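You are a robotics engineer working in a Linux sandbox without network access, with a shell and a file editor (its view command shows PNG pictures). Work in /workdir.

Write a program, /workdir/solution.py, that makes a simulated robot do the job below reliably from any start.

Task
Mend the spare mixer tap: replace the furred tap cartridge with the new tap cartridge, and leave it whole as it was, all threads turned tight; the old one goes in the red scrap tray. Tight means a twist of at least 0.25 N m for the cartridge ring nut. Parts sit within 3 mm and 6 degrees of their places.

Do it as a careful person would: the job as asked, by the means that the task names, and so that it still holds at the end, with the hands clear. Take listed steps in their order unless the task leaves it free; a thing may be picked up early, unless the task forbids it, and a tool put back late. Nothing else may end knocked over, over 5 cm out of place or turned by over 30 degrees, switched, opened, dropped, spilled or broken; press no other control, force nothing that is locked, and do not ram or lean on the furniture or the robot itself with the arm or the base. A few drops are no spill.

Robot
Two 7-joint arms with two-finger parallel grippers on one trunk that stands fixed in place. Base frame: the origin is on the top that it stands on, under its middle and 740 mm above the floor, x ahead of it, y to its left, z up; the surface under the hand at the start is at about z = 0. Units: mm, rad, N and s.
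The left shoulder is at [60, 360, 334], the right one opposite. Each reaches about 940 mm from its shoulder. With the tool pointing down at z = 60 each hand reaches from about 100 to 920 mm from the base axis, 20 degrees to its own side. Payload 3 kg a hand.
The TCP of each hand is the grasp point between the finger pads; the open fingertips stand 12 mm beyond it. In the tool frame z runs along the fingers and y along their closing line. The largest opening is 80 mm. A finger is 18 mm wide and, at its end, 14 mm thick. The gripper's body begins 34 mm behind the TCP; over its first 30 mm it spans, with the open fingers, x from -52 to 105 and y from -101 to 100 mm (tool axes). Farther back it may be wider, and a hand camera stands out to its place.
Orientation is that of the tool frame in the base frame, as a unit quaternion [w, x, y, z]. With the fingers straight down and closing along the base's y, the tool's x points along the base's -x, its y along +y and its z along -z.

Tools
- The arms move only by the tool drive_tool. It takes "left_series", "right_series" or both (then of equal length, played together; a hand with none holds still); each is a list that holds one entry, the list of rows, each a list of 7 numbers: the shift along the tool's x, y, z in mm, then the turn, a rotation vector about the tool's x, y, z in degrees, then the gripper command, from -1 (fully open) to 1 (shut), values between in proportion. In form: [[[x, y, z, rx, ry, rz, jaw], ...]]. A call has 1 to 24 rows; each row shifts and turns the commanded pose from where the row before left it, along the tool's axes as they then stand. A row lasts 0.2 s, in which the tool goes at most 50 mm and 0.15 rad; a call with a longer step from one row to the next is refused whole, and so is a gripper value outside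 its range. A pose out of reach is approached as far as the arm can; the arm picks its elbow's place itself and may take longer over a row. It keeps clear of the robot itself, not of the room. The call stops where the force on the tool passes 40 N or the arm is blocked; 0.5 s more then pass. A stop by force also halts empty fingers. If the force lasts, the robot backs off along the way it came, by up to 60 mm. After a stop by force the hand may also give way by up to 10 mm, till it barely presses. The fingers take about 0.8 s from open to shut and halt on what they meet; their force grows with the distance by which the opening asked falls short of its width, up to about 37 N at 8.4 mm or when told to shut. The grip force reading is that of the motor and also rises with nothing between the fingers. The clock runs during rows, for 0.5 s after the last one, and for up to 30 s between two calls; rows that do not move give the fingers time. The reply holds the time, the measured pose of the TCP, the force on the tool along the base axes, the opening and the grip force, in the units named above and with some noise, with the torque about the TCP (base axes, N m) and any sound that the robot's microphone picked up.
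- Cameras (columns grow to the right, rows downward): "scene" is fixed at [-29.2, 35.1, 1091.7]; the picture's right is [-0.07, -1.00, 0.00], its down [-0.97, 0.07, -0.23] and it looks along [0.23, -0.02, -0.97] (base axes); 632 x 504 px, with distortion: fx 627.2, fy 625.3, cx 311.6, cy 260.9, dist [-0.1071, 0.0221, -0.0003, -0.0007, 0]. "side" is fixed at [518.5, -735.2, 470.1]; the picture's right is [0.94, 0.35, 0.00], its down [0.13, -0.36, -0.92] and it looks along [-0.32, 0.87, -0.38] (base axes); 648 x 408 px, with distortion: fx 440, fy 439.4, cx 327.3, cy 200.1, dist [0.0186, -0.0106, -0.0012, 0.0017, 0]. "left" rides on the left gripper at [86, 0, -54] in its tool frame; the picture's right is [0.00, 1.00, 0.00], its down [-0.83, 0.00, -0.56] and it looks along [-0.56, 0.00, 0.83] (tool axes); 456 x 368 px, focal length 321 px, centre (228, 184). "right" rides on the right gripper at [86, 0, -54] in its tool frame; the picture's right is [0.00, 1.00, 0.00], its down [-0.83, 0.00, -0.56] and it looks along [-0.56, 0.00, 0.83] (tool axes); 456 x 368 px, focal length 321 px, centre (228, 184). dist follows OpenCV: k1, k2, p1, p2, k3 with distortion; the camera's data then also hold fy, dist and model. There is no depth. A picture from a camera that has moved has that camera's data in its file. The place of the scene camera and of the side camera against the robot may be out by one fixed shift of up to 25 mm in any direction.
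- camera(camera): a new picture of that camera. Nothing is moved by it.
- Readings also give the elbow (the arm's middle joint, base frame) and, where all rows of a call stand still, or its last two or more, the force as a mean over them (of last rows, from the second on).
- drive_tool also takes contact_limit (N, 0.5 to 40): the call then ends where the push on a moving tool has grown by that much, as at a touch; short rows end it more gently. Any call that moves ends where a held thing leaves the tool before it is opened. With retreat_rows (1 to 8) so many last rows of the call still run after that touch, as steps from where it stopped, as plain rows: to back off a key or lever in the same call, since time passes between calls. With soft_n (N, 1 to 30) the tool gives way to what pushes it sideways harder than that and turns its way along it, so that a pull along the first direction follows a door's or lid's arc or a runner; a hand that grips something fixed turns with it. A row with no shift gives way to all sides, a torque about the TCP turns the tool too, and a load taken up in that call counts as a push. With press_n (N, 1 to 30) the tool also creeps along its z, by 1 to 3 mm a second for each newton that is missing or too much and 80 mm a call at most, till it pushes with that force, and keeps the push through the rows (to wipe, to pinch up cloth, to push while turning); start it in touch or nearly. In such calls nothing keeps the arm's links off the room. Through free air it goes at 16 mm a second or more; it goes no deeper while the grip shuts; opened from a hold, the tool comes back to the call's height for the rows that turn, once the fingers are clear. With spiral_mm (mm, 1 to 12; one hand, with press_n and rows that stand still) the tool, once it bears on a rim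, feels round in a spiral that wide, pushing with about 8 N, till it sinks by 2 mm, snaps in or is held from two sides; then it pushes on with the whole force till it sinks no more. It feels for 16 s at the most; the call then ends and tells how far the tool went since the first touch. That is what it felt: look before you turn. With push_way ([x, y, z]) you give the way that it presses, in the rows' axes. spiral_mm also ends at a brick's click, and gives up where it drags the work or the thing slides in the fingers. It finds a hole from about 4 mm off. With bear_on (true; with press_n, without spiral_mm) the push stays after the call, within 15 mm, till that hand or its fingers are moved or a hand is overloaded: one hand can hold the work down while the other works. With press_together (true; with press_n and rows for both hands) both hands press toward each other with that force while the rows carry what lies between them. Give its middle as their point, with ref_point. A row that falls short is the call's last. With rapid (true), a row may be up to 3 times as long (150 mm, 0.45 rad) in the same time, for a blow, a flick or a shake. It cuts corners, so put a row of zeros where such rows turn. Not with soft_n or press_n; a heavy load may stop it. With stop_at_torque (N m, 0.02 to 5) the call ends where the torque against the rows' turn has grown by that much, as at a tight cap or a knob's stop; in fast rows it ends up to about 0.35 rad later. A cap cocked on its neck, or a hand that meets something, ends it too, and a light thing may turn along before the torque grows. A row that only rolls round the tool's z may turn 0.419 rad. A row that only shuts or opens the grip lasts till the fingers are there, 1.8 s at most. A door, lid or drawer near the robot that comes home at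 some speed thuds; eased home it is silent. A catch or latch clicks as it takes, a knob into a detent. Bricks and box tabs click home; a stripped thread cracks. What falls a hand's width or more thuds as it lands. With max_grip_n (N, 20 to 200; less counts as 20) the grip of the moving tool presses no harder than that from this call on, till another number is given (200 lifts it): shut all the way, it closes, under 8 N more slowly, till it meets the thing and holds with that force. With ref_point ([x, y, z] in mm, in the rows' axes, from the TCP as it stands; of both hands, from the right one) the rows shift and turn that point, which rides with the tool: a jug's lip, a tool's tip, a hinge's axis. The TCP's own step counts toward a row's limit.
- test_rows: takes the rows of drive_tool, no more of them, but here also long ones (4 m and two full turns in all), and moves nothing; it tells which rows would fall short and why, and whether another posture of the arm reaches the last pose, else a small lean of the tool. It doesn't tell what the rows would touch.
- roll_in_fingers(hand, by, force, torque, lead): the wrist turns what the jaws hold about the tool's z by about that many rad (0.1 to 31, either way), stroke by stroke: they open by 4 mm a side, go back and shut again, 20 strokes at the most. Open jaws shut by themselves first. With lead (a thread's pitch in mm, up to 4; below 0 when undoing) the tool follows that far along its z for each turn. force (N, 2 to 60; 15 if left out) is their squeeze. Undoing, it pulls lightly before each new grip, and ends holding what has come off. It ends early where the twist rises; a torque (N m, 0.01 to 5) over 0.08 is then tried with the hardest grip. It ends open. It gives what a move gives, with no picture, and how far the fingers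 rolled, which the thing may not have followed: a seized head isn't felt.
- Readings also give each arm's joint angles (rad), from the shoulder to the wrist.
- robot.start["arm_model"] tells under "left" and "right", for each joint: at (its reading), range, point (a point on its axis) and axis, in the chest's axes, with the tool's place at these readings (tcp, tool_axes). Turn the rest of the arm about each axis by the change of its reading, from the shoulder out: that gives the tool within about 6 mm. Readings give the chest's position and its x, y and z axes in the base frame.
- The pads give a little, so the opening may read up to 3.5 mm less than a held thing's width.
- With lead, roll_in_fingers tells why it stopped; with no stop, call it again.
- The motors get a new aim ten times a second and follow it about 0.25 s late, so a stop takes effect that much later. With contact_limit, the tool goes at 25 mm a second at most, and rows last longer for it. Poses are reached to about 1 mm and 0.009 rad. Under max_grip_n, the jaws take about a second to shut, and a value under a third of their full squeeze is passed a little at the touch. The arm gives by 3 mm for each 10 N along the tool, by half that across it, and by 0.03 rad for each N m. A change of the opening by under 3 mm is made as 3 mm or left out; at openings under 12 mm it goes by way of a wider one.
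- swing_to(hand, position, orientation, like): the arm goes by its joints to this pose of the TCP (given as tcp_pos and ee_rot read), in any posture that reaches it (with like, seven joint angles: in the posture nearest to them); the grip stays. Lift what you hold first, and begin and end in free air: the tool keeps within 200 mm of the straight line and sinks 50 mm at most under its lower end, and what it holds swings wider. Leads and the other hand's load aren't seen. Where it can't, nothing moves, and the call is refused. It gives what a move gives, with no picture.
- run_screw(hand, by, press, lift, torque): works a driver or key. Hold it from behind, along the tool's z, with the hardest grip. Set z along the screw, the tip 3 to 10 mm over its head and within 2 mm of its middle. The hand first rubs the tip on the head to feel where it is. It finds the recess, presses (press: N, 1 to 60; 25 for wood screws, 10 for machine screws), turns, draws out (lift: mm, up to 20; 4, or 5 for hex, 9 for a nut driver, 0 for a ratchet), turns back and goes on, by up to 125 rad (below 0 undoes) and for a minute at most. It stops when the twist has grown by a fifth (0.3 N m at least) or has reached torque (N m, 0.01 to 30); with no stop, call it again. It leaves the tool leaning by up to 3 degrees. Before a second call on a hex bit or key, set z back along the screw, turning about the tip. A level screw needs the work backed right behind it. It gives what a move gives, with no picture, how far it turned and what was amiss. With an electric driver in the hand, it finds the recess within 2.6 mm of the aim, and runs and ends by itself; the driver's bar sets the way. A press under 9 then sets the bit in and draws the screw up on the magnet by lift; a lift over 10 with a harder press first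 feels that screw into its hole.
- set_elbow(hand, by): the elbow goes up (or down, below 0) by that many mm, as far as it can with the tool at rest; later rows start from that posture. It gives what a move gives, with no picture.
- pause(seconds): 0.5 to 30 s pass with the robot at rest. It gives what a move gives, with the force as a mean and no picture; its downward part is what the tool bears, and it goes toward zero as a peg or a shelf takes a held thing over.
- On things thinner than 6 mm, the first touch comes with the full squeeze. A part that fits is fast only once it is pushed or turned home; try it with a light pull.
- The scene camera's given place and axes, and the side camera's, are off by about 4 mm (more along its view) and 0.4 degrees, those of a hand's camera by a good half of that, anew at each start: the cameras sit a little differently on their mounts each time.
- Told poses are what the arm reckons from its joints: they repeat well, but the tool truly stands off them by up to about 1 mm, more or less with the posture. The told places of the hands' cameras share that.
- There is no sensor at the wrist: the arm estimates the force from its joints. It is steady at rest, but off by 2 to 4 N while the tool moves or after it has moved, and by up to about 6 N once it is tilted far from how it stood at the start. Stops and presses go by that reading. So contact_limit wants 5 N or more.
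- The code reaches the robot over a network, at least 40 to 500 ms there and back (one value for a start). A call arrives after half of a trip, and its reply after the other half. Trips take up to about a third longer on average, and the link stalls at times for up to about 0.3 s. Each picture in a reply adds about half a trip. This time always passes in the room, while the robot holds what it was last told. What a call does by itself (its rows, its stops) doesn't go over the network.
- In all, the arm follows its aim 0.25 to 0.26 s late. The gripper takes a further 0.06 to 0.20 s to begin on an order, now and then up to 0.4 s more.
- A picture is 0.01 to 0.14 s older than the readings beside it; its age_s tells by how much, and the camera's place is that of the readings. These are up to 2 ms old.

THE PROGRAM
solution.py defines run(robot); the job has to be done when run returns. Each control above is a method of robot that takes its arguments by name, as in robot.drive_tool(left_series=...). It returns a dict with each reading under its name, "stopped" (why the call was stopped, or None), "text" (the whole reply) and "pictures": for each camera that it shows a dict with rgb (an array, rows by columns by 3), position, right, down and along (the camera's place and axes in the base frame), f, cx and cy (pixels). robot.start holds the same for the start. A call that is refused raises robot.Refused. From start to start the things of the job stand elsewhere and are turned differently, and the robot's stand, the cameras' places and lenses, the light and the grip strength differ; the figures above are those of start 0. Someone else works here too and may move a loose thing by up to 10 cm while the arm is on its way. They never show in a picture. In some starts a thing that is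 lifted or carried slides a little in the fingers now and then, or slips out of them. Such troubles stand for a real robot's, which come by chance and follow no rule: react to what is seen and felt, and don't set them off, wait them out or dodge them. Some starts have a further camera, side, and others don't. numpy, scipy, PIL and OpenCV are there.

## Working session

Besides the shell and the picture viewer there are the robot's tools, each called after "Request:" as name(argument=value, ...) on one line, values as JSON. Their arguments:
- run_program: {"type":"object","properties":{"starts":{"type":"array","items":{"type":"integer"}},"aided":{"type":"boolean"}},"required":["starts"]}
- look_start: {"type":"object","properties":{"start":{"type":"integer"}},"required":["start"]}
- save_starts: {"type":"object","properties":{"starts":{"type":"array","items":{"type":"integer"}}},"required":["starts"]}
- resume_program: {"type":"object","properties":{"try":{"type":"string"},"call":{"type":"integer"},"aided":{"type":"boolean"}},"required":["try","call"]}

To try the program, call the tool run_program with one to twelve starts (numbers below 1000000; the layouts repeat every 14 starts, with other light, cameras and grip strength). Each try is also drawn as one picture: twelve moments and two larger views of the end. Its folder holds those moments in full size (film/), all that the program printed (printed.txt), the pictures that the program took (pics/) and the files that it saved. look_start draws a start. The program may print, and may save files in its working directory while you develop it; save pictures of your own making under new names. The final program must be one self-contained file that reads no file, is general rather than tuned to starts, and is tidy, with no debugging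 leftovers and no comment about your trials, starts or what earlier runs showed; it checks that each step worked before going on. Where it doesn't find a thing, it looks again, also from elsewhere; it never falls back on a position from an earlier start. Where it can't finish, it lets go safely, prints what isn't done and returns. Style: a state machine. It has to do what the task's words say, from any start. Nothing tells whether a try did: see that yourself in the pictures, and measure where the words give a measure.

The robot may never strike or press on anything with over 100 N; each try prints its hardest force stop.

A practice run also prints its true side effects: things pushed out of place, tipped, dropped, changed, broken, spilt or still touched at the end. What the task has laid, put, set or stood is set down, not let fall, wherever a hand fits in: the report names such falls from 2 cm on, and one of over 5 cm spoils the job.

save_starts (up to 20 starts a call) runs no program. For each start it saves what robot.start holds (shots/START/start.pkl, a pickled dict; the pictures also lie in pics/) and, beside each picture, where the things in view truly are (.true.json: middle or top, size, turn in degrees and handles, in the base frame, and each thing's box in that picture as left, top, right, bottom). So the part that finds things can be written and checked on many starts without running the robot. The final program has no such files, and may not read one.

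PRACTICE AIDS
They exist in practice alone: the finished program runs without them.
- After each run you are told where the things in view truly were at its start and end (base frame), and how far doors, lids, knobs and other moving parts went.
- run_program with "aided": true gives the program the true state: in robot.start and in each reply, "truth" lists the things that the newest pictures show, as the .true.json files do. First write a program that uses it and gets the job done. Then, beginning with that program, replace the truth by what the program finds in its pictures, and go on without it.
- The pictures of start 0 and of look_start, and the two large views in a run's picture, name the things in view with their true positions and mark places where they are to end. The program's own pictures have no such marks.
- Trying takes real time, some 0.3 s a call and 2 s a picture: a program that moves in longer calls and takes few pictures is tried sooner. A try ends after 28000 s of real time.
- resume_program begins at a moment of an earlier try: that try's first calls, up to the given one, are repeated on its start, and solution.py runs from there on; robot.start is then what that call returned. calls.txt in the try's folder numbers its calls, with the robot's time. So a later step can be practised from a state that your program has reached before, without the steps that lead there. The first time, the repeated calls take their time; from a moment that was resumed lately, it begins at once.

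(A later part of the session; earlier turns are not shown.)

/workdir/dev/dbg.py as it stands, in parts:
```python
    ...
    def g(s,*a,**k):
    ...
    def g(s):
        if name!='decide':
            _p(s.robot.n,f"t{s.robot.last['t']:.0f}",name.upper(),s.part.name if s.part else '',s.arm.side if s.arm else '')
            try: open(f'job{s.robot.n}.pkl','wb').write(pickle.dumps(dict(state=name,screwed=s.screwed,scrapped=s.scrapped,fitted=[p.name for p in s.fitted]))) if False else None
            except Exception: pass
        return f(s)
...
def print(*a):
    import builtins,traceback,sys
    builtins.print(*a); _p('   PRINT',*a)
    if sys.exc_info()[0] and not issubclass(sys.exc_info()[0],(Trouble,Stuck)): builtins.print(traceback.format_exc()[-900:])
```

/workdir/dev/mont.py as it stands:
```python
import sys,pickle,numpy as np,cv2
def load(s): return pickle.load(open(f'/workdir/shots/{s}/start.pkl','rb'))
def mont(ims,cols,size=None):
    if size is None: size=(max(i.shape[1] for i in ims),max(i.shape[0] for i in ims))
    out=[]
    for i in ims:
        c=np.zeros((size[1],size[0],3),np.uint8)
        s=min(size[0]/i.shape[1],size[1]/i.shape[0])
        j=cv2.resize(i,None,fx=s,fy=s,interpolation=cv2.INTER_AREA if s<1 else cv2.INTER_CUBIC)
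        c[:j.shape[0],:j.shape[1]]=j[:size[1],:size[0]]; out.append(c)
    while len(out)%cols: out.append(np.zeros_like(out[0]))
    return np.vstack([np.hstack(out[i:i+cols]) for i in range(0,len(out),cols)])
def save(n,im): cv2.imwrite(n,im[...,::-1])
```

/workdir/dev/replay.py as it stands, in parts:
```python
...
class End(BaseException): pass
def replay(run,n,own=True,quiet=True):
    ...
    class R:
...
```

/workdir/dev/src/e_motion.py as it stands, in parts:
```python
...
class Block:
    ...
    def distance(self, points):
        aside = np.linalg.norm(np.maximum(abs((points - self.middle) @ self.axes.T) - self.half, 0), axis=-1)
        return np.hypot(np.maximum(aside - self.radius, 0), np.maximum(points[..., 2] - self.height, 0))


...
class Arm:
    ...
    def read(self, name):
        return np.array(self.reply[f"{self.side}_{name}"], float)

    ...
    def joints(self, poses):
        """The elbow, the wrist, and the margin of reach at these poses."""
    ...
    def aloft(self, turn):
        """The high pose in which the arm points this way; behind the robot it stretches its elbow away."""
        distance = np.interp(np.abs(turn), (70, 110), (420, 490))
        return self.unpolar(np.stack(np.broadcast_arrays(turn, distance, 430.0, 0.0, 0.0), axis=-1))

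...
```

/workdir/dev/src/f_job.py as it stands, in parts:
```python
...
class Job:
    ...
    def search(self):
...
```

Request:
run_program(starts=[312,313,314,315,316,317,318,319,320,321,322,323])

```text
start 312: the program ran to its end; ended at 837 s after 437 calls; force stops 0; side effects: none; picture: runs/091_start312/film.png
truly, at the start (base frame, mm): new tap cartridge middle [216.0, 175.0, 34.0], turned -125.0 degrees; cartridge ring nut middle [210.0, 290.0, 96.0], turned 180.0 degrees; mixer lever middle [210.0, 324.0, 129.0], turned 180.0 degrees; scrap dish top [205.0, -210.0, 4.0], turned -90.0 degrees; leaflet middle [576.0, 159.0, 133.0], turned -79.0 degrees; hobby tool box lid middle [634.0, 640.0, 167.0], turned to -0.0 degrees (shut 0.0, open 105.0); third socket switch middle [758.0, -255.0, 287.0], turned to -7.0 degrees (shut -7.0, open 7.0)
truly, at the end (base frame, mm): new tap cartridge middle [210.0, 290.0, 95.0], turned -79.0 degrees; cartridge ring nut middle [210.0, 290.0, 96.0], turned -135.0 degrees; mixer lever middle [210.0, 324.0, 129.0], turned -180.0 degrees; furred tap cartridge middle [197.0, -214.0, 38.0], turned 98.0 degrees; scrap dish top [205.0, -210.0, 4.0], turned -90.0 degrees; fourth socket switch middle [758.0, -285.0, 287.0], turned to 7.0 degrees (shut -7.0, open 7.0); third socket switch middle [758.0, -255.0, 287.0], turned to -7.0 degrees (shut -7.0, open 7.0)
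truly, parts that move: hobby tool box lid turns from 0 (shut) to 105 (open) degrees: -0 at the start, -0 to -0 on the way, -0 at the end; third socket switch turns from -7 (shut) to 7 (open) degrees: -7 at the start, -7 to -7 on the way, -7 at the end; fourth socket switch turns from -7 (shut) to 7 (open) degrees: 7 at the start, 7 to 7 on the way, 7 at the end
mount: the part has slipped
Looking for the lever.
The tap has its new cartridge, and the old one is in the scrap tray.

start 313: the program ran to its end; ended at 713 s after 463 calls; force stops 0; side effects: none; picture: runs/091_start313/film.png
truly, at the start (base frame, mm): new tap cartridge middle [128.0, 31.0, 34.0], turned 96.0 degrees; cartridge ring nut middle [260.0, 240.0, 96.0], turned 180.0 degrees; mixer lever middle [260.0, 274.0, 129.0], turned 180.0 degrees; scrap dish top [255.0, -260.0, 4.0], turned -90.0 degrees; hobby tool box lid middle [684.0, 590.0, 167.0], turned to -0.0 degrees (shut 0.0, open 105.0); leaflet middle [632.0, 127.0, 133.0], turned -105.0 degrees
truly, at the end (base frame, mm): new tap cartridge middle [260.0, 240.0, 95.0], turned 118.0 degrees; cartridge ring nut middle [260.0, 240.0, 97.0], turned -50.0 degrees; mixer lever middle [260.0, 274.0, 129.0], turned -180.0 degrees; furred tap cartridge middle [247.0, -265.0, 38.0], turned 139.0 degrees; scrap dish top [255.0, -260.0, 4.0], turned -90.0 degrees; fourth socket switch middle [808.0, -335.0, 287.0], turned to 7.0 degrees (shut -7.0, open 7.0)
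truly, parts that move: hobby tool box lid turns from 0 (shut) to 105 (open) degrees: -0 at the start, -0 to -0 on the way, -0 at the end; fourth socket switch turns from -7 (shut) to 7 (open) degrees: 7 at the start, 7 to 7 on the way, 7 at the end; third socket switch turns from -7 (shut) to 7 (open) degrees: -7 at the start, -7 to -7 on the way, -7 at the end
Looking for the lever.
The lever does not go on; taking it anew.
Looking for the lever.
The tap has its new cartridge, and the old one is in the scrap tray.

start 314: the program ran to its end; ended at 532 s after 326 calls; force stops 0; side effects: none; picture: runs/091_start314/film.png
truly, at the start (base frame, mm): new tap cartridge middle [193.0, -54.0, 34.0], turned -52.0 degrees; cartridge ring nut middle [260.0, 140.0, 96.0], turned -180.0 degrees; mixer lever middle [260.0, 174.0, 129.0], turned -180.0 degrees; scrap dish top [255.0, -360.0, 4.0], turned -90.0 degrees; third socket switch middle [809.0, -405.0, 287.0], turned to -7.0 degrees (shut -7.0, open 7.0); fourth socket switch middle [809.0, -435.0, 287.0], turned to 7.0 degrees (shut -7.0, open 7.0); leaflet middle [564.0, 37.0, 133.0], turned -98.0 degrees; hobby tool box lid middle [684.0, 490.0, 167.0], turned to -0.0 degrees (shut 0.0, open 105.0)
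truly, at the end (base frame, mm): new tap cartridge middle [260.0, 140.0, 95.0], turned 8.0 degrees; cartridge ring nut middle [260.0, 140.0, 96.0], turned -83.0 degrees; mixer lever middle [260.0, 174.0, 129.0], turned -180.0 degrees; furred tap cartridge middle [247.0, -359.0, 38.0], turned 100.0 degrees; scrap dish top [255.0, -360.0, 4.0], turned -90.0 degrees; fourth socket switch middle [809.0, -435.0, 287.0], turned to 7.0 degrees (shut -7.0, open 7.0); third socket switch middle [809.0, -405.0, 287.0], turned to -7.0 degrees (shut -7.0, open 7.0)
truly, parts that move: third socket switch turns from -7 (shut) to 7 (open) degrees: -7 at the start, -7 to -7 on the way, -7 at the end; fourth socket switch turns from -7 (shut) to 7 (open) degrees: 7 at the start, 7 to 7 on the way, 7 at the end; hobby tool box lid turns from 0 (shut) to 105 (open) degrees: -0 at the start, -0 to -0 on the way, -0 at the end
The tap has its new cartridge, and the old one is in the scrap tray.

start 315: the program ran to its end; ended at 570 s after 321 calls; force stops 0; side effects: none; picture: runs/091_start315/film.png
truly, at the start (base frame, mm): new tap cartridge middle [103.0, 79.0, 34.0], turned 28.0 degrees; cartridge ring nut middle [260.0, 140.0, 96.0], turned -180.0 degrees; mixer lever middle [260.0, 174.0, 129.0], turned -180.0 degrees; scrap dish top [255.0, -360.0, 4.0], turned -90.0 degrees; leaflet middle [553.0, -47.0, 133.0], turned -87.0 degrees; hobby tool box lid middle [684.0, 490.0, 167.0], turned to -0.0 degrees (shut 0.0, open 105.0)
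truly, at the end (base frame, mm): new tap cartridge middle [261.0, 140.0, 95.0], turned -109.0 degrees; cartridge ring nut middle [260.0, 140.0, 96.0], turned -60.0 degrees; mixer lever middle [260.0, 174.0, 129.0], turned 180.0 degrees; furred tap cartridge middle [249.0, -355.0, 38.0], turned 124.0 degrees; scrap dish top [255.0, -360.0, 4.0], turned -90.0 degrees
truly, parts that move: hobby tool box lid turns from 0 (shut) to 105 (open) degrees: -0 at the start, -0 to -0 on the way, -0 at the end; fourth socket switch turns from -7 (shut) to 7 (open) degrees: 7 at the start, 7 to 7 on the way, 7 at the end
The tap has its new cartridge, and the old one is in the scrap tray.

start 316: the program ran to its end; ended at 555 s after 336 calls; force stops 0; side effects: none; picture: runs/091_start316/film.png
truly, at the start (base frame, mm): new tap cartridge middle [138.0, 120.0, 34.0], turned 155.0 degrees; cartridge ring nut middle [260.0, 240.0, 96.0], turned 180.0 degrees; mixer lever middle [260.0, 274.0, 129.0], turned 180.0 degrees; scrap dish top [255.0, -260.0, 4.0], turned -90.0 degrees; leaflet middle [560.0, 53.0, 133.0], turned -83.0 degrees; hobby tool box lid middle [684.0, 590.0, 167.0], turned to -0.0 degrees (shut 0.0, open 105.0); third socket switch middle [808.0, -305.0, 287.0], turned to -7.0 degrees (shut -7.0, open 7.0); fourth socket switch middle [808.0, -335.0, 287.0], turned to 7.0 degrees (shut -7.0, open 7.0)
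truly, at the end (base frame, mm): new tap cartridge middle [260.0, 240.0, 95.0], turned 155.0 degrees; cartridge ring nut middle [260.0, 240.0, 97.0], turned -70.0 degrees; mixer lever middle [260.0, 274.0, 129.0], turned -179.0 degrees; furred tap cartridge middle [244.0, -265.0, 38.0], turned 141.0 degrees; scrap dish top [255.0, -260.0, 4.0], turned -90.0 degrees; fourth socket switch middle [808.0, -335.0, 287.0], turned to 7.0 degrees (shut -7.0, open 7.0); third socket switch middle [808.0, -305.0, 287.0], turned to -7.0 degrees (shut -7.0, open 7.0)
truly, parts that move: hobby tool box lid turns from 0 (shut) to 105 (open) degrees: -0 at the start, -0 to -0 on the way, -0 at the end; third socket switch turns from -7 (shut) to 7 (open) degrees: -7 at the start, -7 to -7 on the way, -7 at the end; fourth socket switch turns from -7 (shut) to 7 (open) degrees: 7 at the start, 7 to 7 on the way, 7 at the end
The tap has its new cartridge, and the old one is in the scrap tray.

start 317: the program ran to its end; ended at 535 s after 334 calls; force stops 0; side effects: none; picture: runs/091_start317/film.png
truly, at the start (base frame, mm): new tap cartridge middle [385.0, 228.0, 34.0], turned -133.0 degrees; cartridge ring nut middle [260.0, 140.0, 96.0], turned 180.0 degrees; mixer lever middle [260.0, 174.0, 129.0], turned 180.0 degrees; scrap dish top [185.0, -42.0, 4.0], turned -96.0 degrees; leaflet middle [619.0, 41.0, 133.0], turned -107.0 degrees; hobby tool box lid middle [684.0, 490.0, 167.0], turned to -0.0 degrees (shut 0.0, open 105.0); hobby tool box middle [685.0, 490.0, 62.0], turned -90.0 degrees
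truly, at the end (base frame, mm): new tap cartridge middle [260.0, 140.0, 95.0], turned 122.0 degrees; cartridge ring nut middle [260.0, 140.0, 96.0], turned -75.0 degrees; mixer lever middle [261.0, 174.0, 129.0], turned 179.0 degrees; furred tap cartridge middle [190.0, -38.0, 38.0], turned -97.0 degrees; scrap dish top [185.0, -42.0, 4.0], turned -96.0 degrees; fourth socket switch middle [808.0, -435.0, 287.0], turned to 7.0 degrees (shut -7.0, open 7.0)
truly, parts that move: hobby tool box lid turns from 0 (shut) to 105 (open) degrees: -0 at the start, -0 to -0 on the way, -0 at the end; fourth socket switch turns from -7 (shut) to 7 (open) degrees: 7 at the start, 7 to 7 on the way, 7 at the end
The tap has its new cartridge, and the old one is in the scrap tray.

start 318: the program ran to its end; ended at 527 s after 336 calls; force stops 0; side effects: none; picture: runs/091_start318/film.png
truly, at the start (base frame, mm): new tap cartridge middle [190.0, 71.0, 34.0], turned 102.0 degrees; cartridge ring nut middle [260.0, 240.0, 96.0], turned 180.0 degrees; mixer lever middle [260.0, 274.0, 129.0], turned 180.0 degrees; scrap dish top [255.0, -260.0, 4.0], turned -90.0 degrees; leaflet middle [551.0, 40.0, 133.0], turned -93.0 degrees; hobby tool box lid middle [684.0, 590.0, 167.0], turned to -0.0 degrees (shut 0.0, open 105.0); third socket switch middle [808.0, -305.0, 287.0], turned to -7.0 degrees (shut -7.0, open 7.0); hobby tool box middle [685.0, 590.0, 62.0], turned -90.0 degrees; fourth socket switch middle [808.0, -335.0, 287.0], turned to 7.0 degrees (shut -7.0, open 7.0)
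truly, at the end (base frame, mm): new tap cartridge middle [260.0, 240.0, 95.0], turned 103.0 degrees; cartridge ring nut middle [260.0, 240.0, 96.0], turned -70.0 degrees; mixer lever middle [260.0, 274.0, 129.0], turned -180.0 degrees; furred tap cartridge middle [246.0, -267.0, 38.0], turned 140.0 degrees; scrap dish top [255.0, -260.0, 4.0], turned -90.0 degrees; fourth socket switch middle [808.0, -335.0, 287.0], turned to 7.0 degrees (shut -7.0, open 7.0); third socket switch middle [808.0, -305.0, 287.0], turned to -7.0 degrees (shut -7.0, open 7.0)
truly, parts that move: hobby tool box lid turns from 0 (shut) to 105 (open) degrees: -0 at the start, -0 to -0 on the way, -0 at the end; third socket switch turns from -7 (shut) to 7 (open) degrees: -7 at the start, -7 to -7 on the way, -7 at the end; fourth socket switch turns from -7 (shut) to 7 (open) degrees: 7 at the start, 7 to 7 on the way, 7 at the end
The tap has its new cartridge, and the old one is in the scrap tray.

start 319: the program ran to its end; ended at 532 s after 340 calls; force stops 2, the hardest at 62 N; side effects: none; picture: runs/091_start319/film.png
truly, at the start (base frame, mm): new tap cartridge middle [280.0, 215.0, 34.0], turned -126.0 degrees; cartridge ring nut middle [354.0, 339.0, 96.0], turned 135.0 degrees; mixer lever middle [377.0, 363.0, 129.0], turned 135.0 degrees; scrap dish top [158.0, 157.0, 4.0], turned -112.0 degrees; leaflet middle [417.0, 32.0, 133.0], turned -151.0 degrees
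truly, at the end (base frame, mm): new tap cartridge middle [354.0, 339.0, 95.0], turned -82.0 degrees; cartridge ring nut middle [354.0, 339.0, 96.0], turned -40.0 degrees; mixer lever middle [378.0, 364.0, 129.0], turned 135.0 degrees; furred tap cartridge middle [158.0, 165.0, 38.0], turned 74.0 degrees; scrap dish top [158.0, 157.0, 4.0], turned -112.0 degrees; third socket switch middle [356.0, -434.0, 287.0], turned to -7.0 degrees (shut -7.0, open 7.0); fourth socket switch middle [335.0, -455.0, 287.0], turned to 7.0 degrees (shut -7.0, open 7.0); leaflet middle [417.0, 32.0, 133.0], turned -151.0 degrees
truly, parts that move: third socket switch turns from -7 (shut) to 7 (open) degrees: -7 at the start, -7 to -7 on the way, -7 at the end; fourth socket switch turns from -7 (shut) to 7 (open) degrees: 7 at the start, 7 to 7 on the way, 7 at the end; hobby tool box lid turns from 0 (shut) to 105 (open) degrees: -0 at the start, -0 to -0 on the way, -0 at the end
The tap has its new cartridge, and the old one is in the scrap tray.

start 320: the program ran to its end; ended at 610 s after 407 calls; force stops 0; side effects: none; picture: runs/091_start320/film.png
truly, at the start (base frame, mm): new tap cartridge middle [206.0, 60.0, 34.0], turned -70.0 degrees; cartridge ring nut middle [210.0, 290.0, 96.0], turned 180.0 degrees; mixer lever middle [210.0, 324.0, 129.0], turned 180.0 degrees; scrap dish top [205.0, -210.0, 4.0], turned -90.0 degrees; hobby tool box lid middle [634.0, 640.0, 167.0], turned to -0.0 degrees (shut 0.0, open 105.0); leaflet middle [552.0, 187.0, 133.0], turned -91.0 degrees; hobby tool box middle [635.0, 640.0, 62.0], turned -90.0 degrees
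truly, at the end (base frame, mm): new tap cartridge middle [209.0, 290.0, 95.0], turned -24.0 degrees; cartridge ring nut middle [210.0, 290.0, 97.0], turned -121.0 degrees; mixer lever middle [210.0, 324.0, 129.0], turned -180.0 degrees; furred tap cartridge middle [191.0, -220.0, 38.0], turned 99.0 degrees; scrap dish top [205.0, -210.0, 4.0], turned -90.0 degrees; fourth socket switch middle [758.0, -285.0, 287.0], turned to 7.0 degrees (shut -7.0, open 7.0); third socket switch middle [758.0, -255.0, 287.0], turned to -7.0 degrees (shut -7.0, open 7.0)
truly, parts that move: hobby tool box lid turns from 0 (shut) to 105 (open) degrees: -0 at the start, -0 to -0 on the way, -0 at the end; fourth socket switch turns from -7 (shut) to 7 (open) degrees: 7 at the start, 7 to 7 on the way, 7 at the end; third socket switch turns from -7 (shut) to 7 (open) degrees: -7 at the start, -7 to -7 on the way, -7 at the end
The tap has its new cartridge, and the old one is in the scrap tray.

start 321: the program ran to its end; ended at 890 s after 540 calls; force stops 0; side effects: none; picture: runs/091_start321/film.png
truly, at the start (base frame, mm): new tap cartridge middle [131.0, 57.0, 34.0], turned -92.0 degrees; cartridge ring nut middle [210.0, 240.0, 96.0], turned 180.0 degrees; mixer lever middle [210.0, 274.0, 129.0], turned 180.0 degrees; scrap dish top [205.0, -260.0, 4.0], turned -90.0 degrees; leaflet middle [552.0, 52.0, 133.0], turned -94.0 degrees; hobby tool box lid middle [634.0, 590.0, 167.0], turned to -0.0 degrees (shut 0.0, open 105.0)
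truly, at the end (base frame, mm): new tap cartridge middle [210.0, 240.0, 95.0], turned -88.0 degrees; cartridge ring nut middle [210.0, 240.0, 96.0], turned 31.0 degrees; mixer lever middle [210.0, 274.0, 129.0], turned -179.0 degrees; furred tap cartridge middle [197.0, -262.0, 38.0], turned 116.0 degrees
truly, parts that move: hobby tool box lid turns from 0 (shut) to 105 (open) degrees: -0 at the start, -0 to -0 on the way, -0 at the end; third socket switch turns from -7 (shut) to 7 (open) degrees: -7 at the start, -7 to -7 on the way, -7 at the end; fourth socket switch turns from -7 (shut) to 7 (open) degrees: 7 at the start, 7 to 7 on the way, 7 at the end
park: the part has slipped
Looking for the lever.
park: the part has slipped
Looking for the ring nut.
mount: the part has slipped
Looking for the new cartridge.
fetch: the part has slipped
Looking for the ring nut.
Looking for the ring nut.
fetch: something is in the way of the lever
Looking for the lever.
Looking for the lever.
The tap has its new cartridge, and the old one is in the scrap tray.

start 322: the program ran to its end; ended at 581 s after 331 calls; force stops 0; side effects: none; picture: runs/091_start322/film.png
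truly, at the start (base frame, mm): new tap cartridge middle [171.0, -5.0, 34.0], turned -99.0 degrees; cartridge ring nut middle [260.0, 240.0, 96.0], turned 180.0 degrees; mixer lever middle [260.0, 274.0, 129.0], turned 180.0 degrees; scrap dish top [255.0, -260.0, 4.0], turned -90.0 degrees; leaflet middle [572.0, 45.0, 133.0], turned -94.0 degrees; hobby tool box lid middle [684.0, 590.0, 167.0], turned to -0.0 degrees (shut 0.0, open 105.0); third socket switch middle [808.0, -305.0, 287.0], turned to -7.0 degrees (shut -7.0, open 7.0); fourth socket switch middle [808.0, -335.0, 287.0], turned to 7.0 degrees (shut -7.0, open 7.0); hobby tool box middle [685.0, 590.0, 62.0], turned -90.0 degrees
truly, at the end (base frame, mm): new tap cartridge middle [260.0, 240.0, 95.0], turned 171.0 degrees; cartridge ring nut middle [260.0, 240.0, 96.0], turned -67.0 degrees; mixer lever middle [260.0, 274.0, 129.0], turned 179.0 degrees; furred tap cartridge middle [248.0, -270.0, 38.0], turned 136.0 degrees; scrap dish top [255.0, -260.0, 4.0], turned -90.0 degrees; fourth socket switch middle [808.0, -335.0, 287.0], turned to 7.0 degrees (shut -7.0, open 7.0); third socket switch middle [808.0, -305.0, 287.0], turned to -7.0 degrees (shut -7.0, open 7.0)
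truly, parts that move: hobby tool box lid turns from 0 (shut) to 105 (open) degrees: -0 at the start, -0 to -0 on the way, -0 at the end; third socket switch turns from -7 (shut) to 7 (open) degrees: -7 at the start, -7 to -7 on the way, -7 at the end; fourth socket switch turns from -7 (shut) to 7 (open) degrees: 7 at the start, 7 to 7 on the way, 7 at the end
The tap has its new cartridge, and the old one is in the scrap tray.

start 323: the program ran to its end; ended at 68 s after 54 calls; force stops 0; side effects: none; picture: runs/091_start323/film.png
truly, at the start (base frame, mm): new tap cartridge middle [250.0, 476.0, 34.0], turned -90.0 degrees; cartridge ring nut middle [354.0, 339.0, 96.0], turned 135.0 degrees; mixer lever middle [377.0, 363.0, 129.0], turned 135.0 degrees; scrap dish top [162.0, 190.0, 4.0], turned 37.0 degrees; leaflet middle [380.0, 26.0, 133.0], turned -134.0 degrees
truly, at the end (base frame, mm): new tap cartridge middle [250.0, 476.0, 34.0], turned -90.0 degrees; cartridge ring nut middle [354.0, 339.0, 96.0], turned 135.0 degrees; mixer lever middle [377.0, 363.0, 129.0], turned 135.0 degrees; scrap dish top [162.0, 190.0, 4.0], turned 37.0 degrees; third socket switch middle [356.0, -434.0, 287.0], turned to -7.0 degrees (shut -7.0, open 7.0); leaflet middle [380.0, 26.0, 133.0], turned -134.0 degrees
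truly, parts that move: third socket switch turns from -7 (shut) to 7 (open) degrees: -7 at the start, -7 to -7 on the way, -7 at the end
Giving up: there is no room to turn the hand over the tap.
Not done: the old cartridge is not in the tray; the new cartridge is not fitted; the ring nut is not fitted; the lever is not fitted
```

```bash
cd /workdir/runs/091_start323; cut -c1-200 dbg.txt; ls pics; cat /workdir/dev/replay.py; cat /tmp/wall.py
```

```text
0 t0 SURVEY  
  2 drive r t3 [ 423.4 -150.2  429.6] 30.1 0.1 F[ 0.6 -0.7  0.1] Mz-0.11 o80.1 g0 q3 -0.0  
  3 swing r t4 [ 423.6 -150.   429.6] 30.3 0.1 F[ 0.7 -0.8  0.1] Mz-0.07 o80.1 g0 q3 -0.0  
  5 drive l t5 [423.6 569.6 429.8] 30.0 -0.1 F[ 0.4  0.9 -0.3] Mz-0.04 o80.1 g0 q3 0.1  
  6 swing l t6 [424.  570.1 429.7] 29.8 -0.1 F[ 0.5  0.9 -0.8] Mz0.26 o80.1 g0 q3 0.0  
  7 pic scene ['survey', 'g'] 
  9 pic left ['survey', 'g'] 
  11 drive l t19 [424.2 569.9 430. ] -41.9 -0.1 F[0.3 0.6 0.8] Mz-0.03 o80.1 g0 q3 -0.2  
  12 pic left ['survey', 'g'] 
12 t19 LOOK_ROUND  left
  13 drive l t21 [424.2 569.9 430. ] -41.8 -0.1 F[0.4 0.5 0.9] Mz-0.01 o80.1 g0 q3 -0.2  
  15 drive l t23 [284.5 434.3 335.5] -105.2 0.1 F[ 0.3 -0.4 -0.7] Mz-0.26 o80.1 g0 q3 -0.2  
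  16 set_e l t24 [284.7 434.2 335.5] -105.0 0.1 F[ 0.4  0.1 -0.4] Mz-0.23 o80.1 g0 q3 -0.2  
  17 pic left ['look_at', 'look_round'] 
17 t24 MEASURE_TAP  left
  19 drive l t27 [355.6 337.6 235.1] -105.0 -0.0 F[0.5 0.4 0.2] Mz0.08 o80.1 g0 q3 -0.0  
  20 pic left ['measure_tap', 'g'] 
  22 drive l t33 [355.5 338.  260.1] -105.0 0.1 F[ 1.7  0.9 -1. ] Mz-0.05 o80.1 g0 q3 -0.0  
  23 drive l t37 [355.6 338.  259.7] 30.3 0.1 F[ 0.8 -0.6 -0.7] Mz-0.02 o80.1 g0 q3 0.5  
  24 drive l t37 [355.6 338.  234.4] 29.9 -0.1 F[ 0.9 -0.1  1.5] Mz0.2 o80.1 g0 q3 0.5  
  25 set_e l t39 [355.8 338.  234.7] 29.9 0.1 F[-0.2  0.1  0.4] Mz0.22 o80.1 g0 q3 0.3  
  26 pic left ['measure_tap', 'g'] 
    window (225, 140, 80) [-138.7  -73.7]
  30 drive l t43 [355.7 338.3 259.9] 30.0 0.0 F[ 1.6  0.5 -0.3] Mz-0.12 o80.1 g0 q3 0.3  
  31 drive l t48 [353.1 341.5 259.9] -135.7 0.3 F[ 0.5  0.6 -0.3] Mz-0.01 o80.1 g0 q3 -0.4  
  32 drive l t49 [352.4 341.  224.8] -135.4 0.2 F[1.  0.5 1. ] Mz-0.01 o80.1 g0 q3 -0.4  
  33 set_e l t50 [352.4 341.2 224.6] -135.4 0.1 F[0.7 1.3 1.6] Mz0.09 o80.1 g0 q3 -0.3  
  34 pic left ['measure_tap', 'g'] 
  36 drive l t52 [353.3 341.1 224.9] -80.0 0.2 F[1.9 0.5 0.3] Mz0.08 o80.1 g0 q3 -0.1  
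  37 pic left ['measure_tap', 'g'] 
    window (175, 140, 80) [-138.7  -73.7]
  41 drive l t54 [353.  340.7 174.7] -79.1 0.1 F[0.3 1.1 0.3] Mz0.19 o80.1 g0 q3 -0.4  
  42 pic left ['measure_tap', 'g'] 
  44 drive l t55 [353.1 341.2 175.5] -106.6 0.1 F[-0.2 -0.3 -0.4] Mz0.1 o80.1 g0 q3 -0.5  
  45 set_e l t56 [352.9 341.2 175. ] -106.4 0.1 F[-0.3  0.1 -1. ] Mz0.04 o80.1 g0 q3 -0.5  
  46 pic left ['measure_tap', 'g'] 
  48 drive l t58 [352.3 341.6 175. ] -135.5 0.2 F[ 0.7  0.3 -0.3] Mz-0.11 o80.1 g0 q3 -0.6  
  49 set_e l t59 [352.6 341.5 174.6] -135.5 0.2 F[1.1 1.2 1.1] Mz0.09 o80.1 g0 q3 -0.4  
  50 pic left ['measure_tap', 'g'] 
  51 pic scene ['measure_tap', 'g'] 
   PRINT Giving up: there is no room to turn the hand over the tap.
51 t59 GIVE_UP  left
   PRINT Not done: the old cartridge is not in the tray; the new cartridge is not fitted; the ring nut is not fitted; the lever is not fitted
  53 drive l t67 [423.8 570.3 429.7] 30.0 0.2 F[-0.8 -1.1 -0.2] Mz0.02 o80.1 g0 q3 -0.1  
  54 swing l t68 [423.8 569.7 429.7] 29.8 0.1 F[ 0.4  0.8 -0.7] Mz-0.12 o80.1 g0 q3 -0.0  
PEAK MB 328 (-1, -1)
000_left.json
000_left.png
000_right.json
000_right.png
000_scene.json
000_scene.png
000_side.json
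000_side.png
008_scene.json
008_scene.png
011_left.json
011_left.png
014_left.json
014_left.png
020_left.json
020_left.png
023_left.json
023_left.png
031_left.json
031_left.png
041_left.json
041_left.png
044_left.json
044_left.png
049_left.json
049_left.png
054_left.json
054_left.png
058_left.json
058_left.png
060_scene.json
060_scene.png
"""replay a run's recorded replies through its own (or the present) program, up to call n; returns the Job"""
import pickle,glob,cv2,numpy as np,os,sys
class End(BaseException): pass
def replay(run,n,own=True,quiet=True):
    d=glob.glob(f'/workdir/runs/{run}*')[0]; G={'__name__':'sol'}
    exec(open(d+'/solution.py' if own else '/workdir/solution.py').read(),G); G['OFFLINE']=True
    G['_p']=(lambda *a:None) if quiet else print
    f=open(d+'/replay.pkl','rb')
    class R:
        start=pickle.load(f); k=0
        class Refused(Exception): pass
        def __getattr__(s,name):
            def call(**kw):
                if s.k>=n:
                    if s.free: return {}
                    raise End
                nm,k0,r=pickle.load(f); s.k+=1
                assert nm==name,(s.k,nm,name)
                for p in r['pictures'].values(): p['rgb']=cv2.imdecode(p['rgb'],1)
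                return r
            return call
    r=R(); r.free=False; jobs=[]; init=G['Job'].__init__
    def ini(s,robot): jobs.append(s); init(s,robot)
    G['Job'].__init__=ini
    try: G['run'](r)
    except End: pass
    r.free=True
    return jobs[0],G
import sys,json,glob,numpy as np,cv2,pickle,os
os.environ['OMP_NUM_THREADS']='1'
sys.path.insert(0,'/workdir'); sys.path.insert(0,'/workdir/dev')
import solution as S, final_073 as O
from multiprocessing import Pool
from mont import load
R=pickle.load(open('/tmp/sv.pkl','rb')); W={}
for r in R:
    if 'third socket switch' in r['T']: W[r['s']%14]=np.array(r['T']['third socket switch']['centre'],float)
W.setdefault(1,np.array([356,-434,0.])); W.setdefault(11,W[1])
def one(s):
    st=load(s); out=[s]; n=S.level(-45. if s%14 in(1,11) else 0.); beyond=(S.GRID-W[s%14])@n
    class Rb: start=st
    for M in(S,O):
        job=M.Job(Rb()); p=st['pictures']; ov=[M.View(p['scene'])]; cl=[M.View(p[a.side]) for a in job.arms]
        job.room.map(ov,cl,[])
        out.append(beyond[job.room.to_wall>0].max())
        out.append(max((v.from_above(v.table,S.GRID)>.5)[beyond>60].sum() for v in ov+cl))
    return out
if __name__=='__main__':
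    cv2.setNumThreads(1); print({k:v[:2].tolist() for k,v in W.items()})
    ss=sorted(int(os.path.basename(d)) for d in glob.glob('/workdir/shots/*') if os.path.exists(d+'/start.pkl'))
    o=np.array(Pool(2).map(one,ss)).round().astype(int)
    print(o[np.argsort(-o[:,1])[:8]].tolist()); print(o[np.argsort(-o[:,2])[:8]].tolist()); print(o[np.argsort(-o[:,3])[:5]].tolist()); print(np.percentile(o[:,1],[0,5,50,95]))
```

View /workdir/runs/091_start323/film.png

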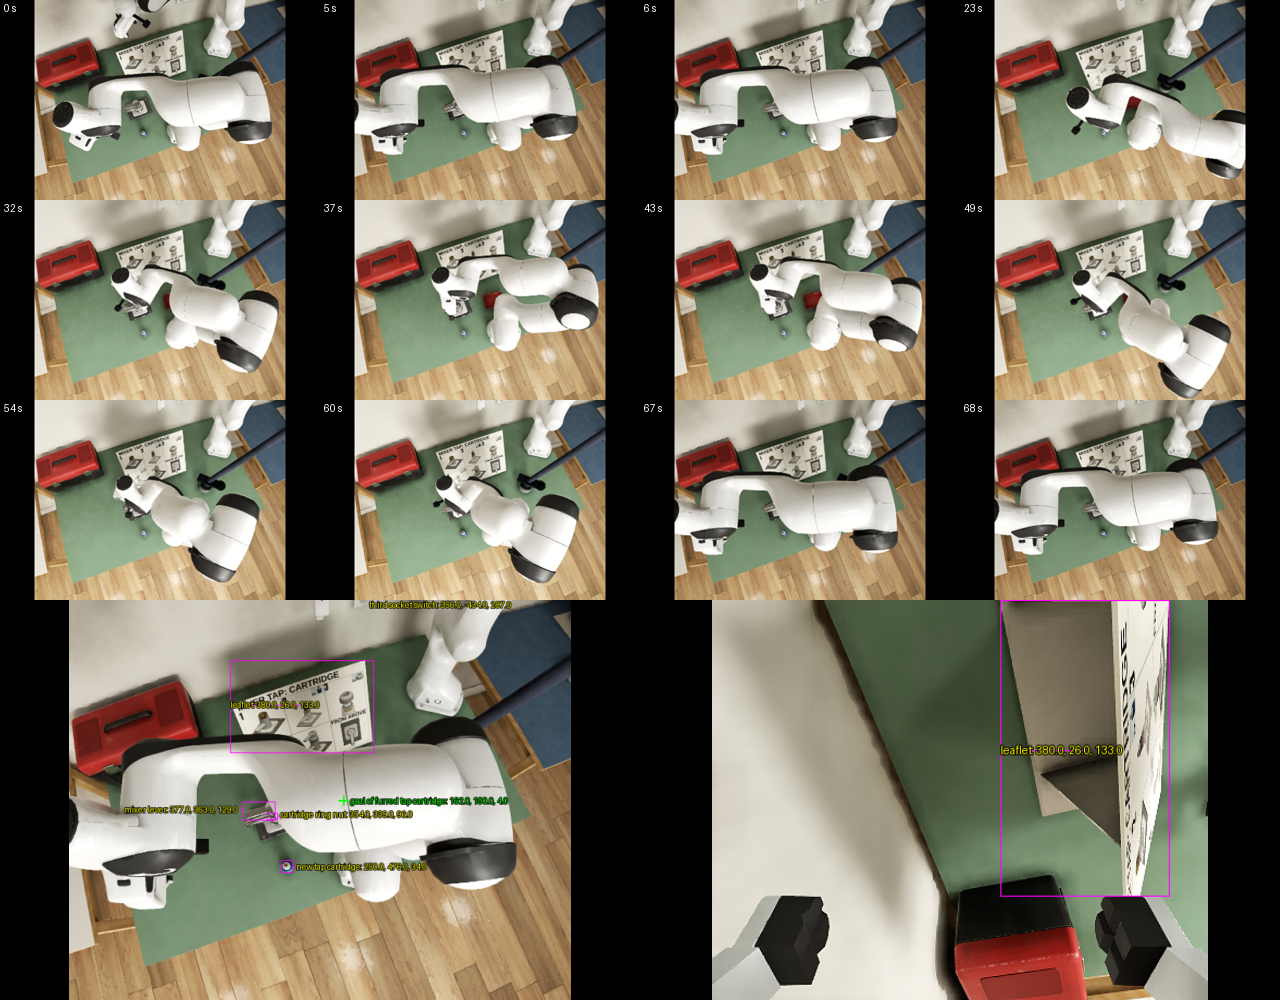

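```bash
cd /workdir/dev; cat > /tmp/m323.py <<'EOF'
import sys; sys.path.insert(0,'/workdir/dev')
from replay import *
J,G=replay(sys.argv[1],int(sys.argv[2]),own=len(sys.argv)<4)
GRID=G['GRID']; R=J.room
ims=[]
for v in J.overheads+J.close_views:
    im=v.rgb.copy(); m=v.table; im[m]=(0.5*im[m]+[0,110,0]).astype(np.uint8); im[v.red]=(255,0,255)
    ims.append(cv2.resize(im,(380,304)))
h=(R.to_clutter==0).sum(0)
mp=np.dstack([h*15,(R.to_wall>0)*90,h*0]).astype(np.uint8)
for n,bl in R.things.items():
    for b in bl:
        d=b.distance(GRID+1*G['UP'])<1; mp[d,2]=255
ims.append(cv2.resize(mp[::-1,::-1],(380,304)))
while len(ims)%4: ims.append(ims[0]*0)
cv2.imwrite('/tmp/m.png',np.vstack([np.hstack(ims[i:i+4]) for i in range(0,len(ims),4)])[...,::-1])
print(J.tap.foot,J.tray.foot,J.tray.heading,len(J.overheads),len(J.close_views))
EOF
python3 /tmp/m323.py 091_start323 52
```

```text
Giving up: there is no room to turn the hand over the tap.
Not done: the old cartridge is not in the tray; the new cartridge is not fitted; the ring nut is not fitted; the lever is not fitted
[354.3 339.7   0. ] [166.8 191.6   0. ] 36.869895935058594 3 12
```

View /tmp/m.png

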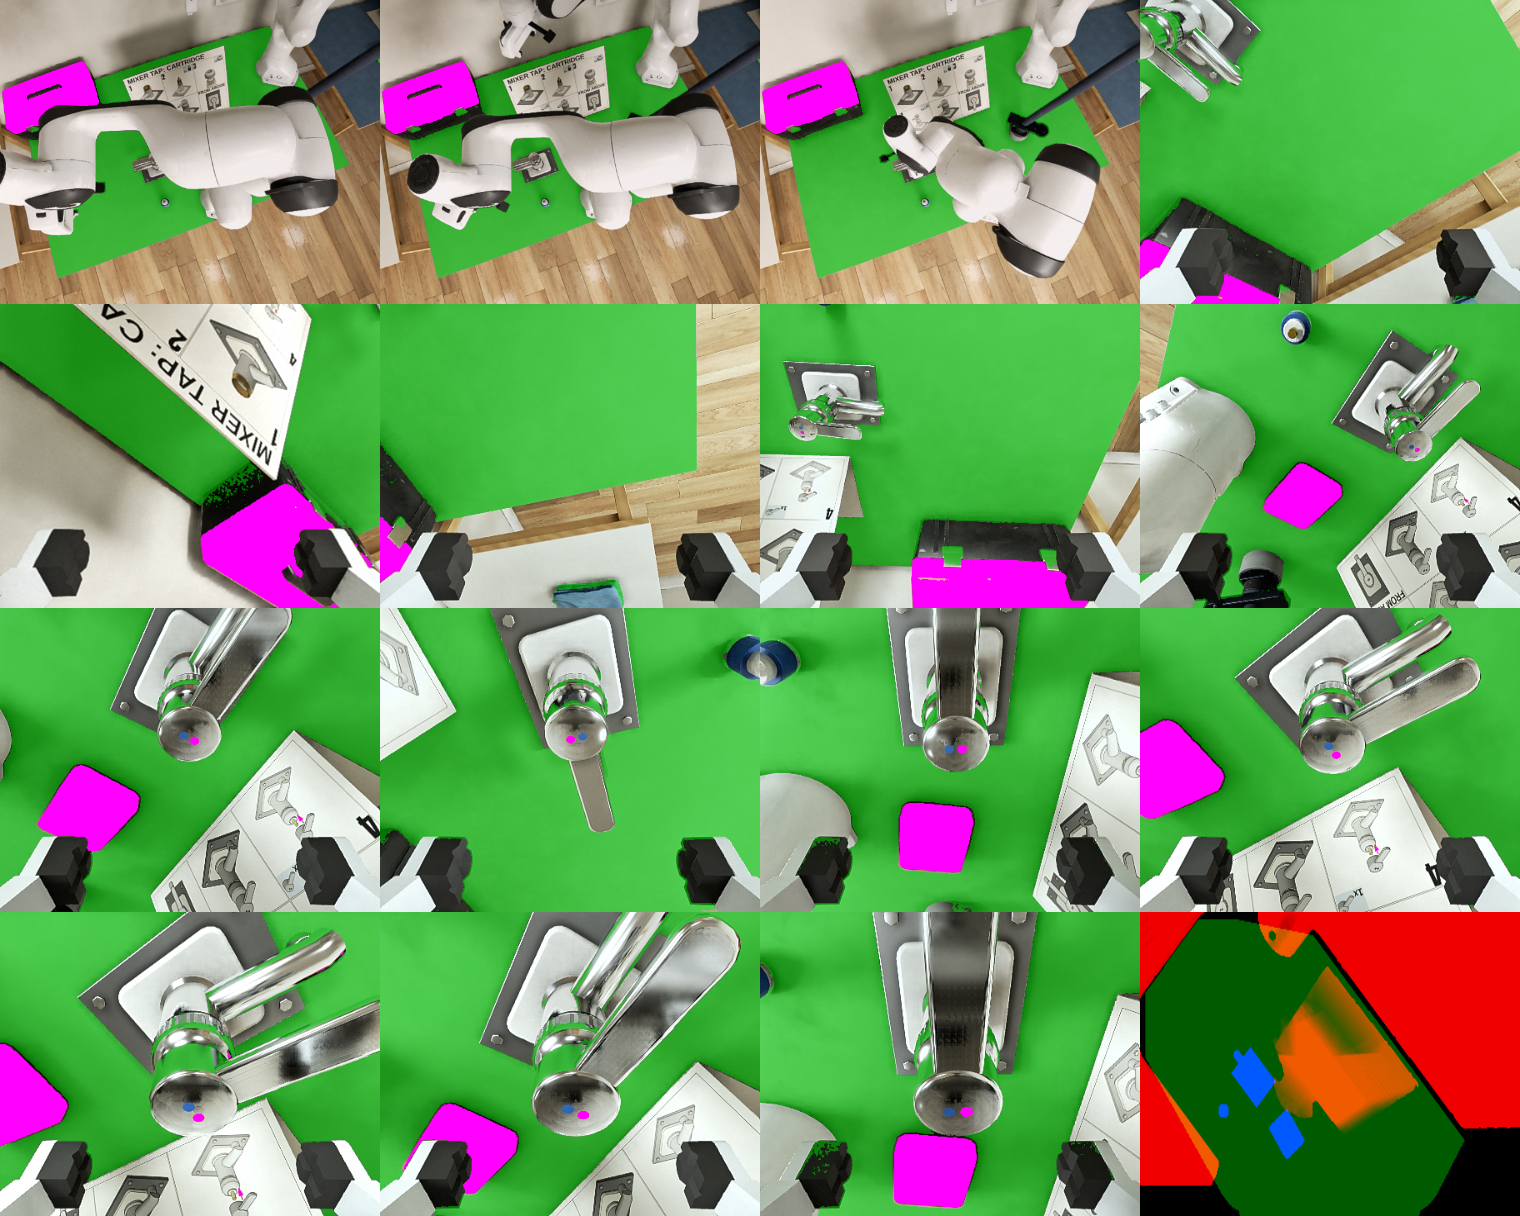

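```bash
cd /workdir/dev; cat > /tmp/gap.py <<'EOF'
import sys,json,glob,numpy as np,os,re
sys.path.insert(0,'/workdir')
import importlib.util
G={'__name__':'s'}; exec(''.join(open(f).read() for f in sorted(glob.glob('/workdir/dev/src/*.py'))),G)
TAPS={0:(260,240),1:(354,339),2:(210,290),3:(0,0),4:(210,290),5:(260,240),6:(260,140),7:(260,140),8:(260,240),9:(260,140),10:(260,240),11:(354,339),12:(210,290),13:(210,240)}
cams={}
for f in glob.glob('/workdir/shots/*/pics/*scene.json')+glob.glob('/workdir/runs/*/pics/000_scene.json'):
    m=re.search(r'shots/(\d+)|start(\d+)',f); s=int(m.group(1) or m.group(2))
    cams[s]=np.array(json.load(open(f))['position'],float)
import pickle
S=pickle.load(open('/workdir/shots/0/start.pkl','rb'))
class Rb: start=S
J=G['Job'](Rb())
def gaps(arm,poses,tap,cam):
    e,w,_=arm.joints(poses)
    pts=np.concatenate([np.linspace(arm.shoulder+0*e,e,4),np.linspace(e,w,6),np.linspace(w,poses[:,:3],3)])
    return G['distance_to_segment'](pts,tap,cam).min(0)
rows=[]
for s,c in sorted(cams.items()):
    if s%14==3: continue
    tap=np.r_[TAPS[s%14],0.]; arm=J.arms[0 if s%14 in(1,11) else 1]; o=np.sign(arm.shoulder[1])
    T=np.arange(30.,-70,-10); g=gaps(arm,arm.aloft(o*T),tap,c)
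    other=J.arms[1 if s%14 in(1,11) else 0]
    rows.append((g[0],s,s%14,c.round().tolist(),T[g.argmax()],g.max().round(),gaps(other,other.aloft(-o*T),tap,c)[0].round()))
rows.sort()
for r in rows[:32]: print(round(r[0]),r[1:])
print(len(rows),np.percentile([r[0] for r in rows],[5,25,50,75]))
print('cams',np.percentile(np.array(list(cams.values())),[0,5,25,50,75,95,100],axis=0).round())
EOF
python3 /tmp/gap.py; cd /workdir/runs; for d in 08[3-9]* 09*; do s=${d##*start}; if [ -f $d/dbg.txt ]; then echo $d $((s%14)) $(grep "window" $d/dbg.txt | sed 's/.*\[//;s/\]//' | awk '{printf "%d ",$2-$1}'); fi; done
```

```text
8 (323, 1, [137.0, 502.0, 1022.0], np.float64(-60.0), np.float64(176.0), np.float64(782.0))
131 (141, 1, [333.0, 391.0, 1034.0], np.float64(-60.0), np.float64(251.0), np.float64(771.0))
133 (309, 1, [8.0, 197.0, 1022.0], np.float64(30.0), np.float64(133.0), np.float64(580.0))
134 (67, 11, [71.0, 233.0, 974.0], np.float64(30.0), np.float64(134.0), np.float64(609.0))
137 (53, 11, [501.0, 485.0, 963.0], np.float64(-50.0), np.float64(342.0), np.float64(809.0))
152 (1, 1, [120.0, 228.0, 1031.0], np.float64(30.0), np.float64(152.0), np.float64(621.0))
158 (211, 1, [112.0, 216.0, 1015.0], np.float64(30.0), np.float64(158.0), np.float64(609.0))
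166 (291, 11, [28.0, 154.0, 959.0], np.float64(30.0), np.float64(166.0), np.float64(539.0))
166 (25, 11, [232.0, 270.0, 1002.0], np.float64(30.0), np.float64(166.0), np.float64(674.0))
185 (221, 11, [208.0, 222.0, 990.0], np.float64(30.0), np.float64(185.0), np.float64(633.0))
192 (305, 11, [211.0, 211.0, 1028.0], np.float64(30.0), np.float64(192.0), np.float64(631.0))
193 (71, 1, [199.0, 199.0, 1039.0], np.float64(30.0), np.float64(193.0), np.float64(621.0))
199 (81, 11, [223.0, 207.0, 1023.0], np.float64(30.0), np.float64(199.0), np.float64(631.0))
203 (295, 1, [211.0, 189.0, 1049.0], np.float64(30.0), np.float64(203.0), np.float64(619.0))
206 (249, 11, [259.0, 209.0, 1033.0], np.float64(30.0), np.float64(206.0), np.float64(645.0))
206 (123, 11, [259.0, 211.0, 1011.0], np.float64(30.0), np.float64(206.0), np.float64(643.0))
210 (239, 1, [125.0, 128.0, 1036.0], np.float64(30.0), np.float64(210.0), np.float64(553.0))
217 (15, 1, [208.0, 159.0, 1039.0], np.float64(30.0), np.float64(217.0), np.float64(597.0))
218 (207, 11, [373.0, 257.0, 1001.0], np.float64(-60.0), np.float64(231.0), np.float64(711.0))
221 (235, 11, [402.0, 264.0, 1014.0], np.float64(-60.0), np.float64(249.0), np.float64(725.0))
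231 (113, 1, [338.0, 163.0, 1408.0], np.float64(30.0), np.float64(231.0), np.float64(673.0))
233 (263, 11, [91.0, 63.0, 955.0], np.float64(30.0), np.float64(233.0), np.float64(478.0))
243 (225, 1, [111.0, 45.0, 996.0], np.float64(30.0), np.float64(243.0), np.float64(480.0))
247 (137, 11, [117.0, 28.0, 944.0], np.float64(30.0), np.float64(247.0), np.float64(454.0))
249 (11, 11, [342.0, 180.0, 992.0], np.float64(30.0), np.float64(249.0), np.float64(651.0))
249 (39, 11, [260.0, 137.0, 992.0], np.float64(30.0), np.float64(249.0), np.float64(592.0))
252 (267, 1, [124.0, 19.0, 996.0], np.float64(30.0), np.float64(252.0), np.float64(465.0))
255 (277, 11, [312.0, 149.0, 1002.0], np.float64(30.0), np.float64(255.0), np.float64(620.0))
261 (43, 1, [393.0, 177.0, 1068.0], np.float64(30.0), np.float64(261.0), np.float64(675.0))
263 (281, 1, [388.0, 178.0, 1028.0], np.float64(30.0), np.float64(263.0), np.float64(671.0))
275 (99, 1, [216.0, 48.0, 982.0], np.float64(30.0), np.float64(275.0), np.float64(511.0))
275 (109, 11, [181.0, -21.0, 995.0], np.float64(30.0), np.float64(275.0), np.float64(455.0))
224 [194.07597522 346.10249862 421.26598389 491.9288818 ]
cams [[-261. -168.  863.]
 [-111. -122.  974.]
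 [ -41.  -45. 1033.]
 [  11.   50. 1074.]
 [ 125.  140. 1102.]
 [ 333.  257. 1323.]
 [ 501.  502. 1459.]]
085_start301 7 140 140 119
087_start301 7
088_start301 7
089_start301 7
090_start202 6 140 140 120
090_start205 9 140 140 119
090_start215 5 140 140 120
090_start224 0 140 140 120
090_start225 1 140 140 120
090_start235 11 140 140 120
090_start259 7 140 140 119
090_start275 9 140 140 119
090_start280 0 140 140 120
090_start295 1 140 140 120
090_start296 2 75 105 75
090_start309 1 140 140 120
091_start312 4 80 95 75
091_start313 5 140 140 120
091_start314 6 140 140 119
091_start315 7 140 140 119
091_start316 8 140 140 120
091_start317 9 140 140 120
091_start318 10 140 140 120
091_start319 11 140 140 120
091_start320 12 85 95 75
091_start321 13 140 140 110
091_start322 0 140 140 120
091_start323 1 64 64
```

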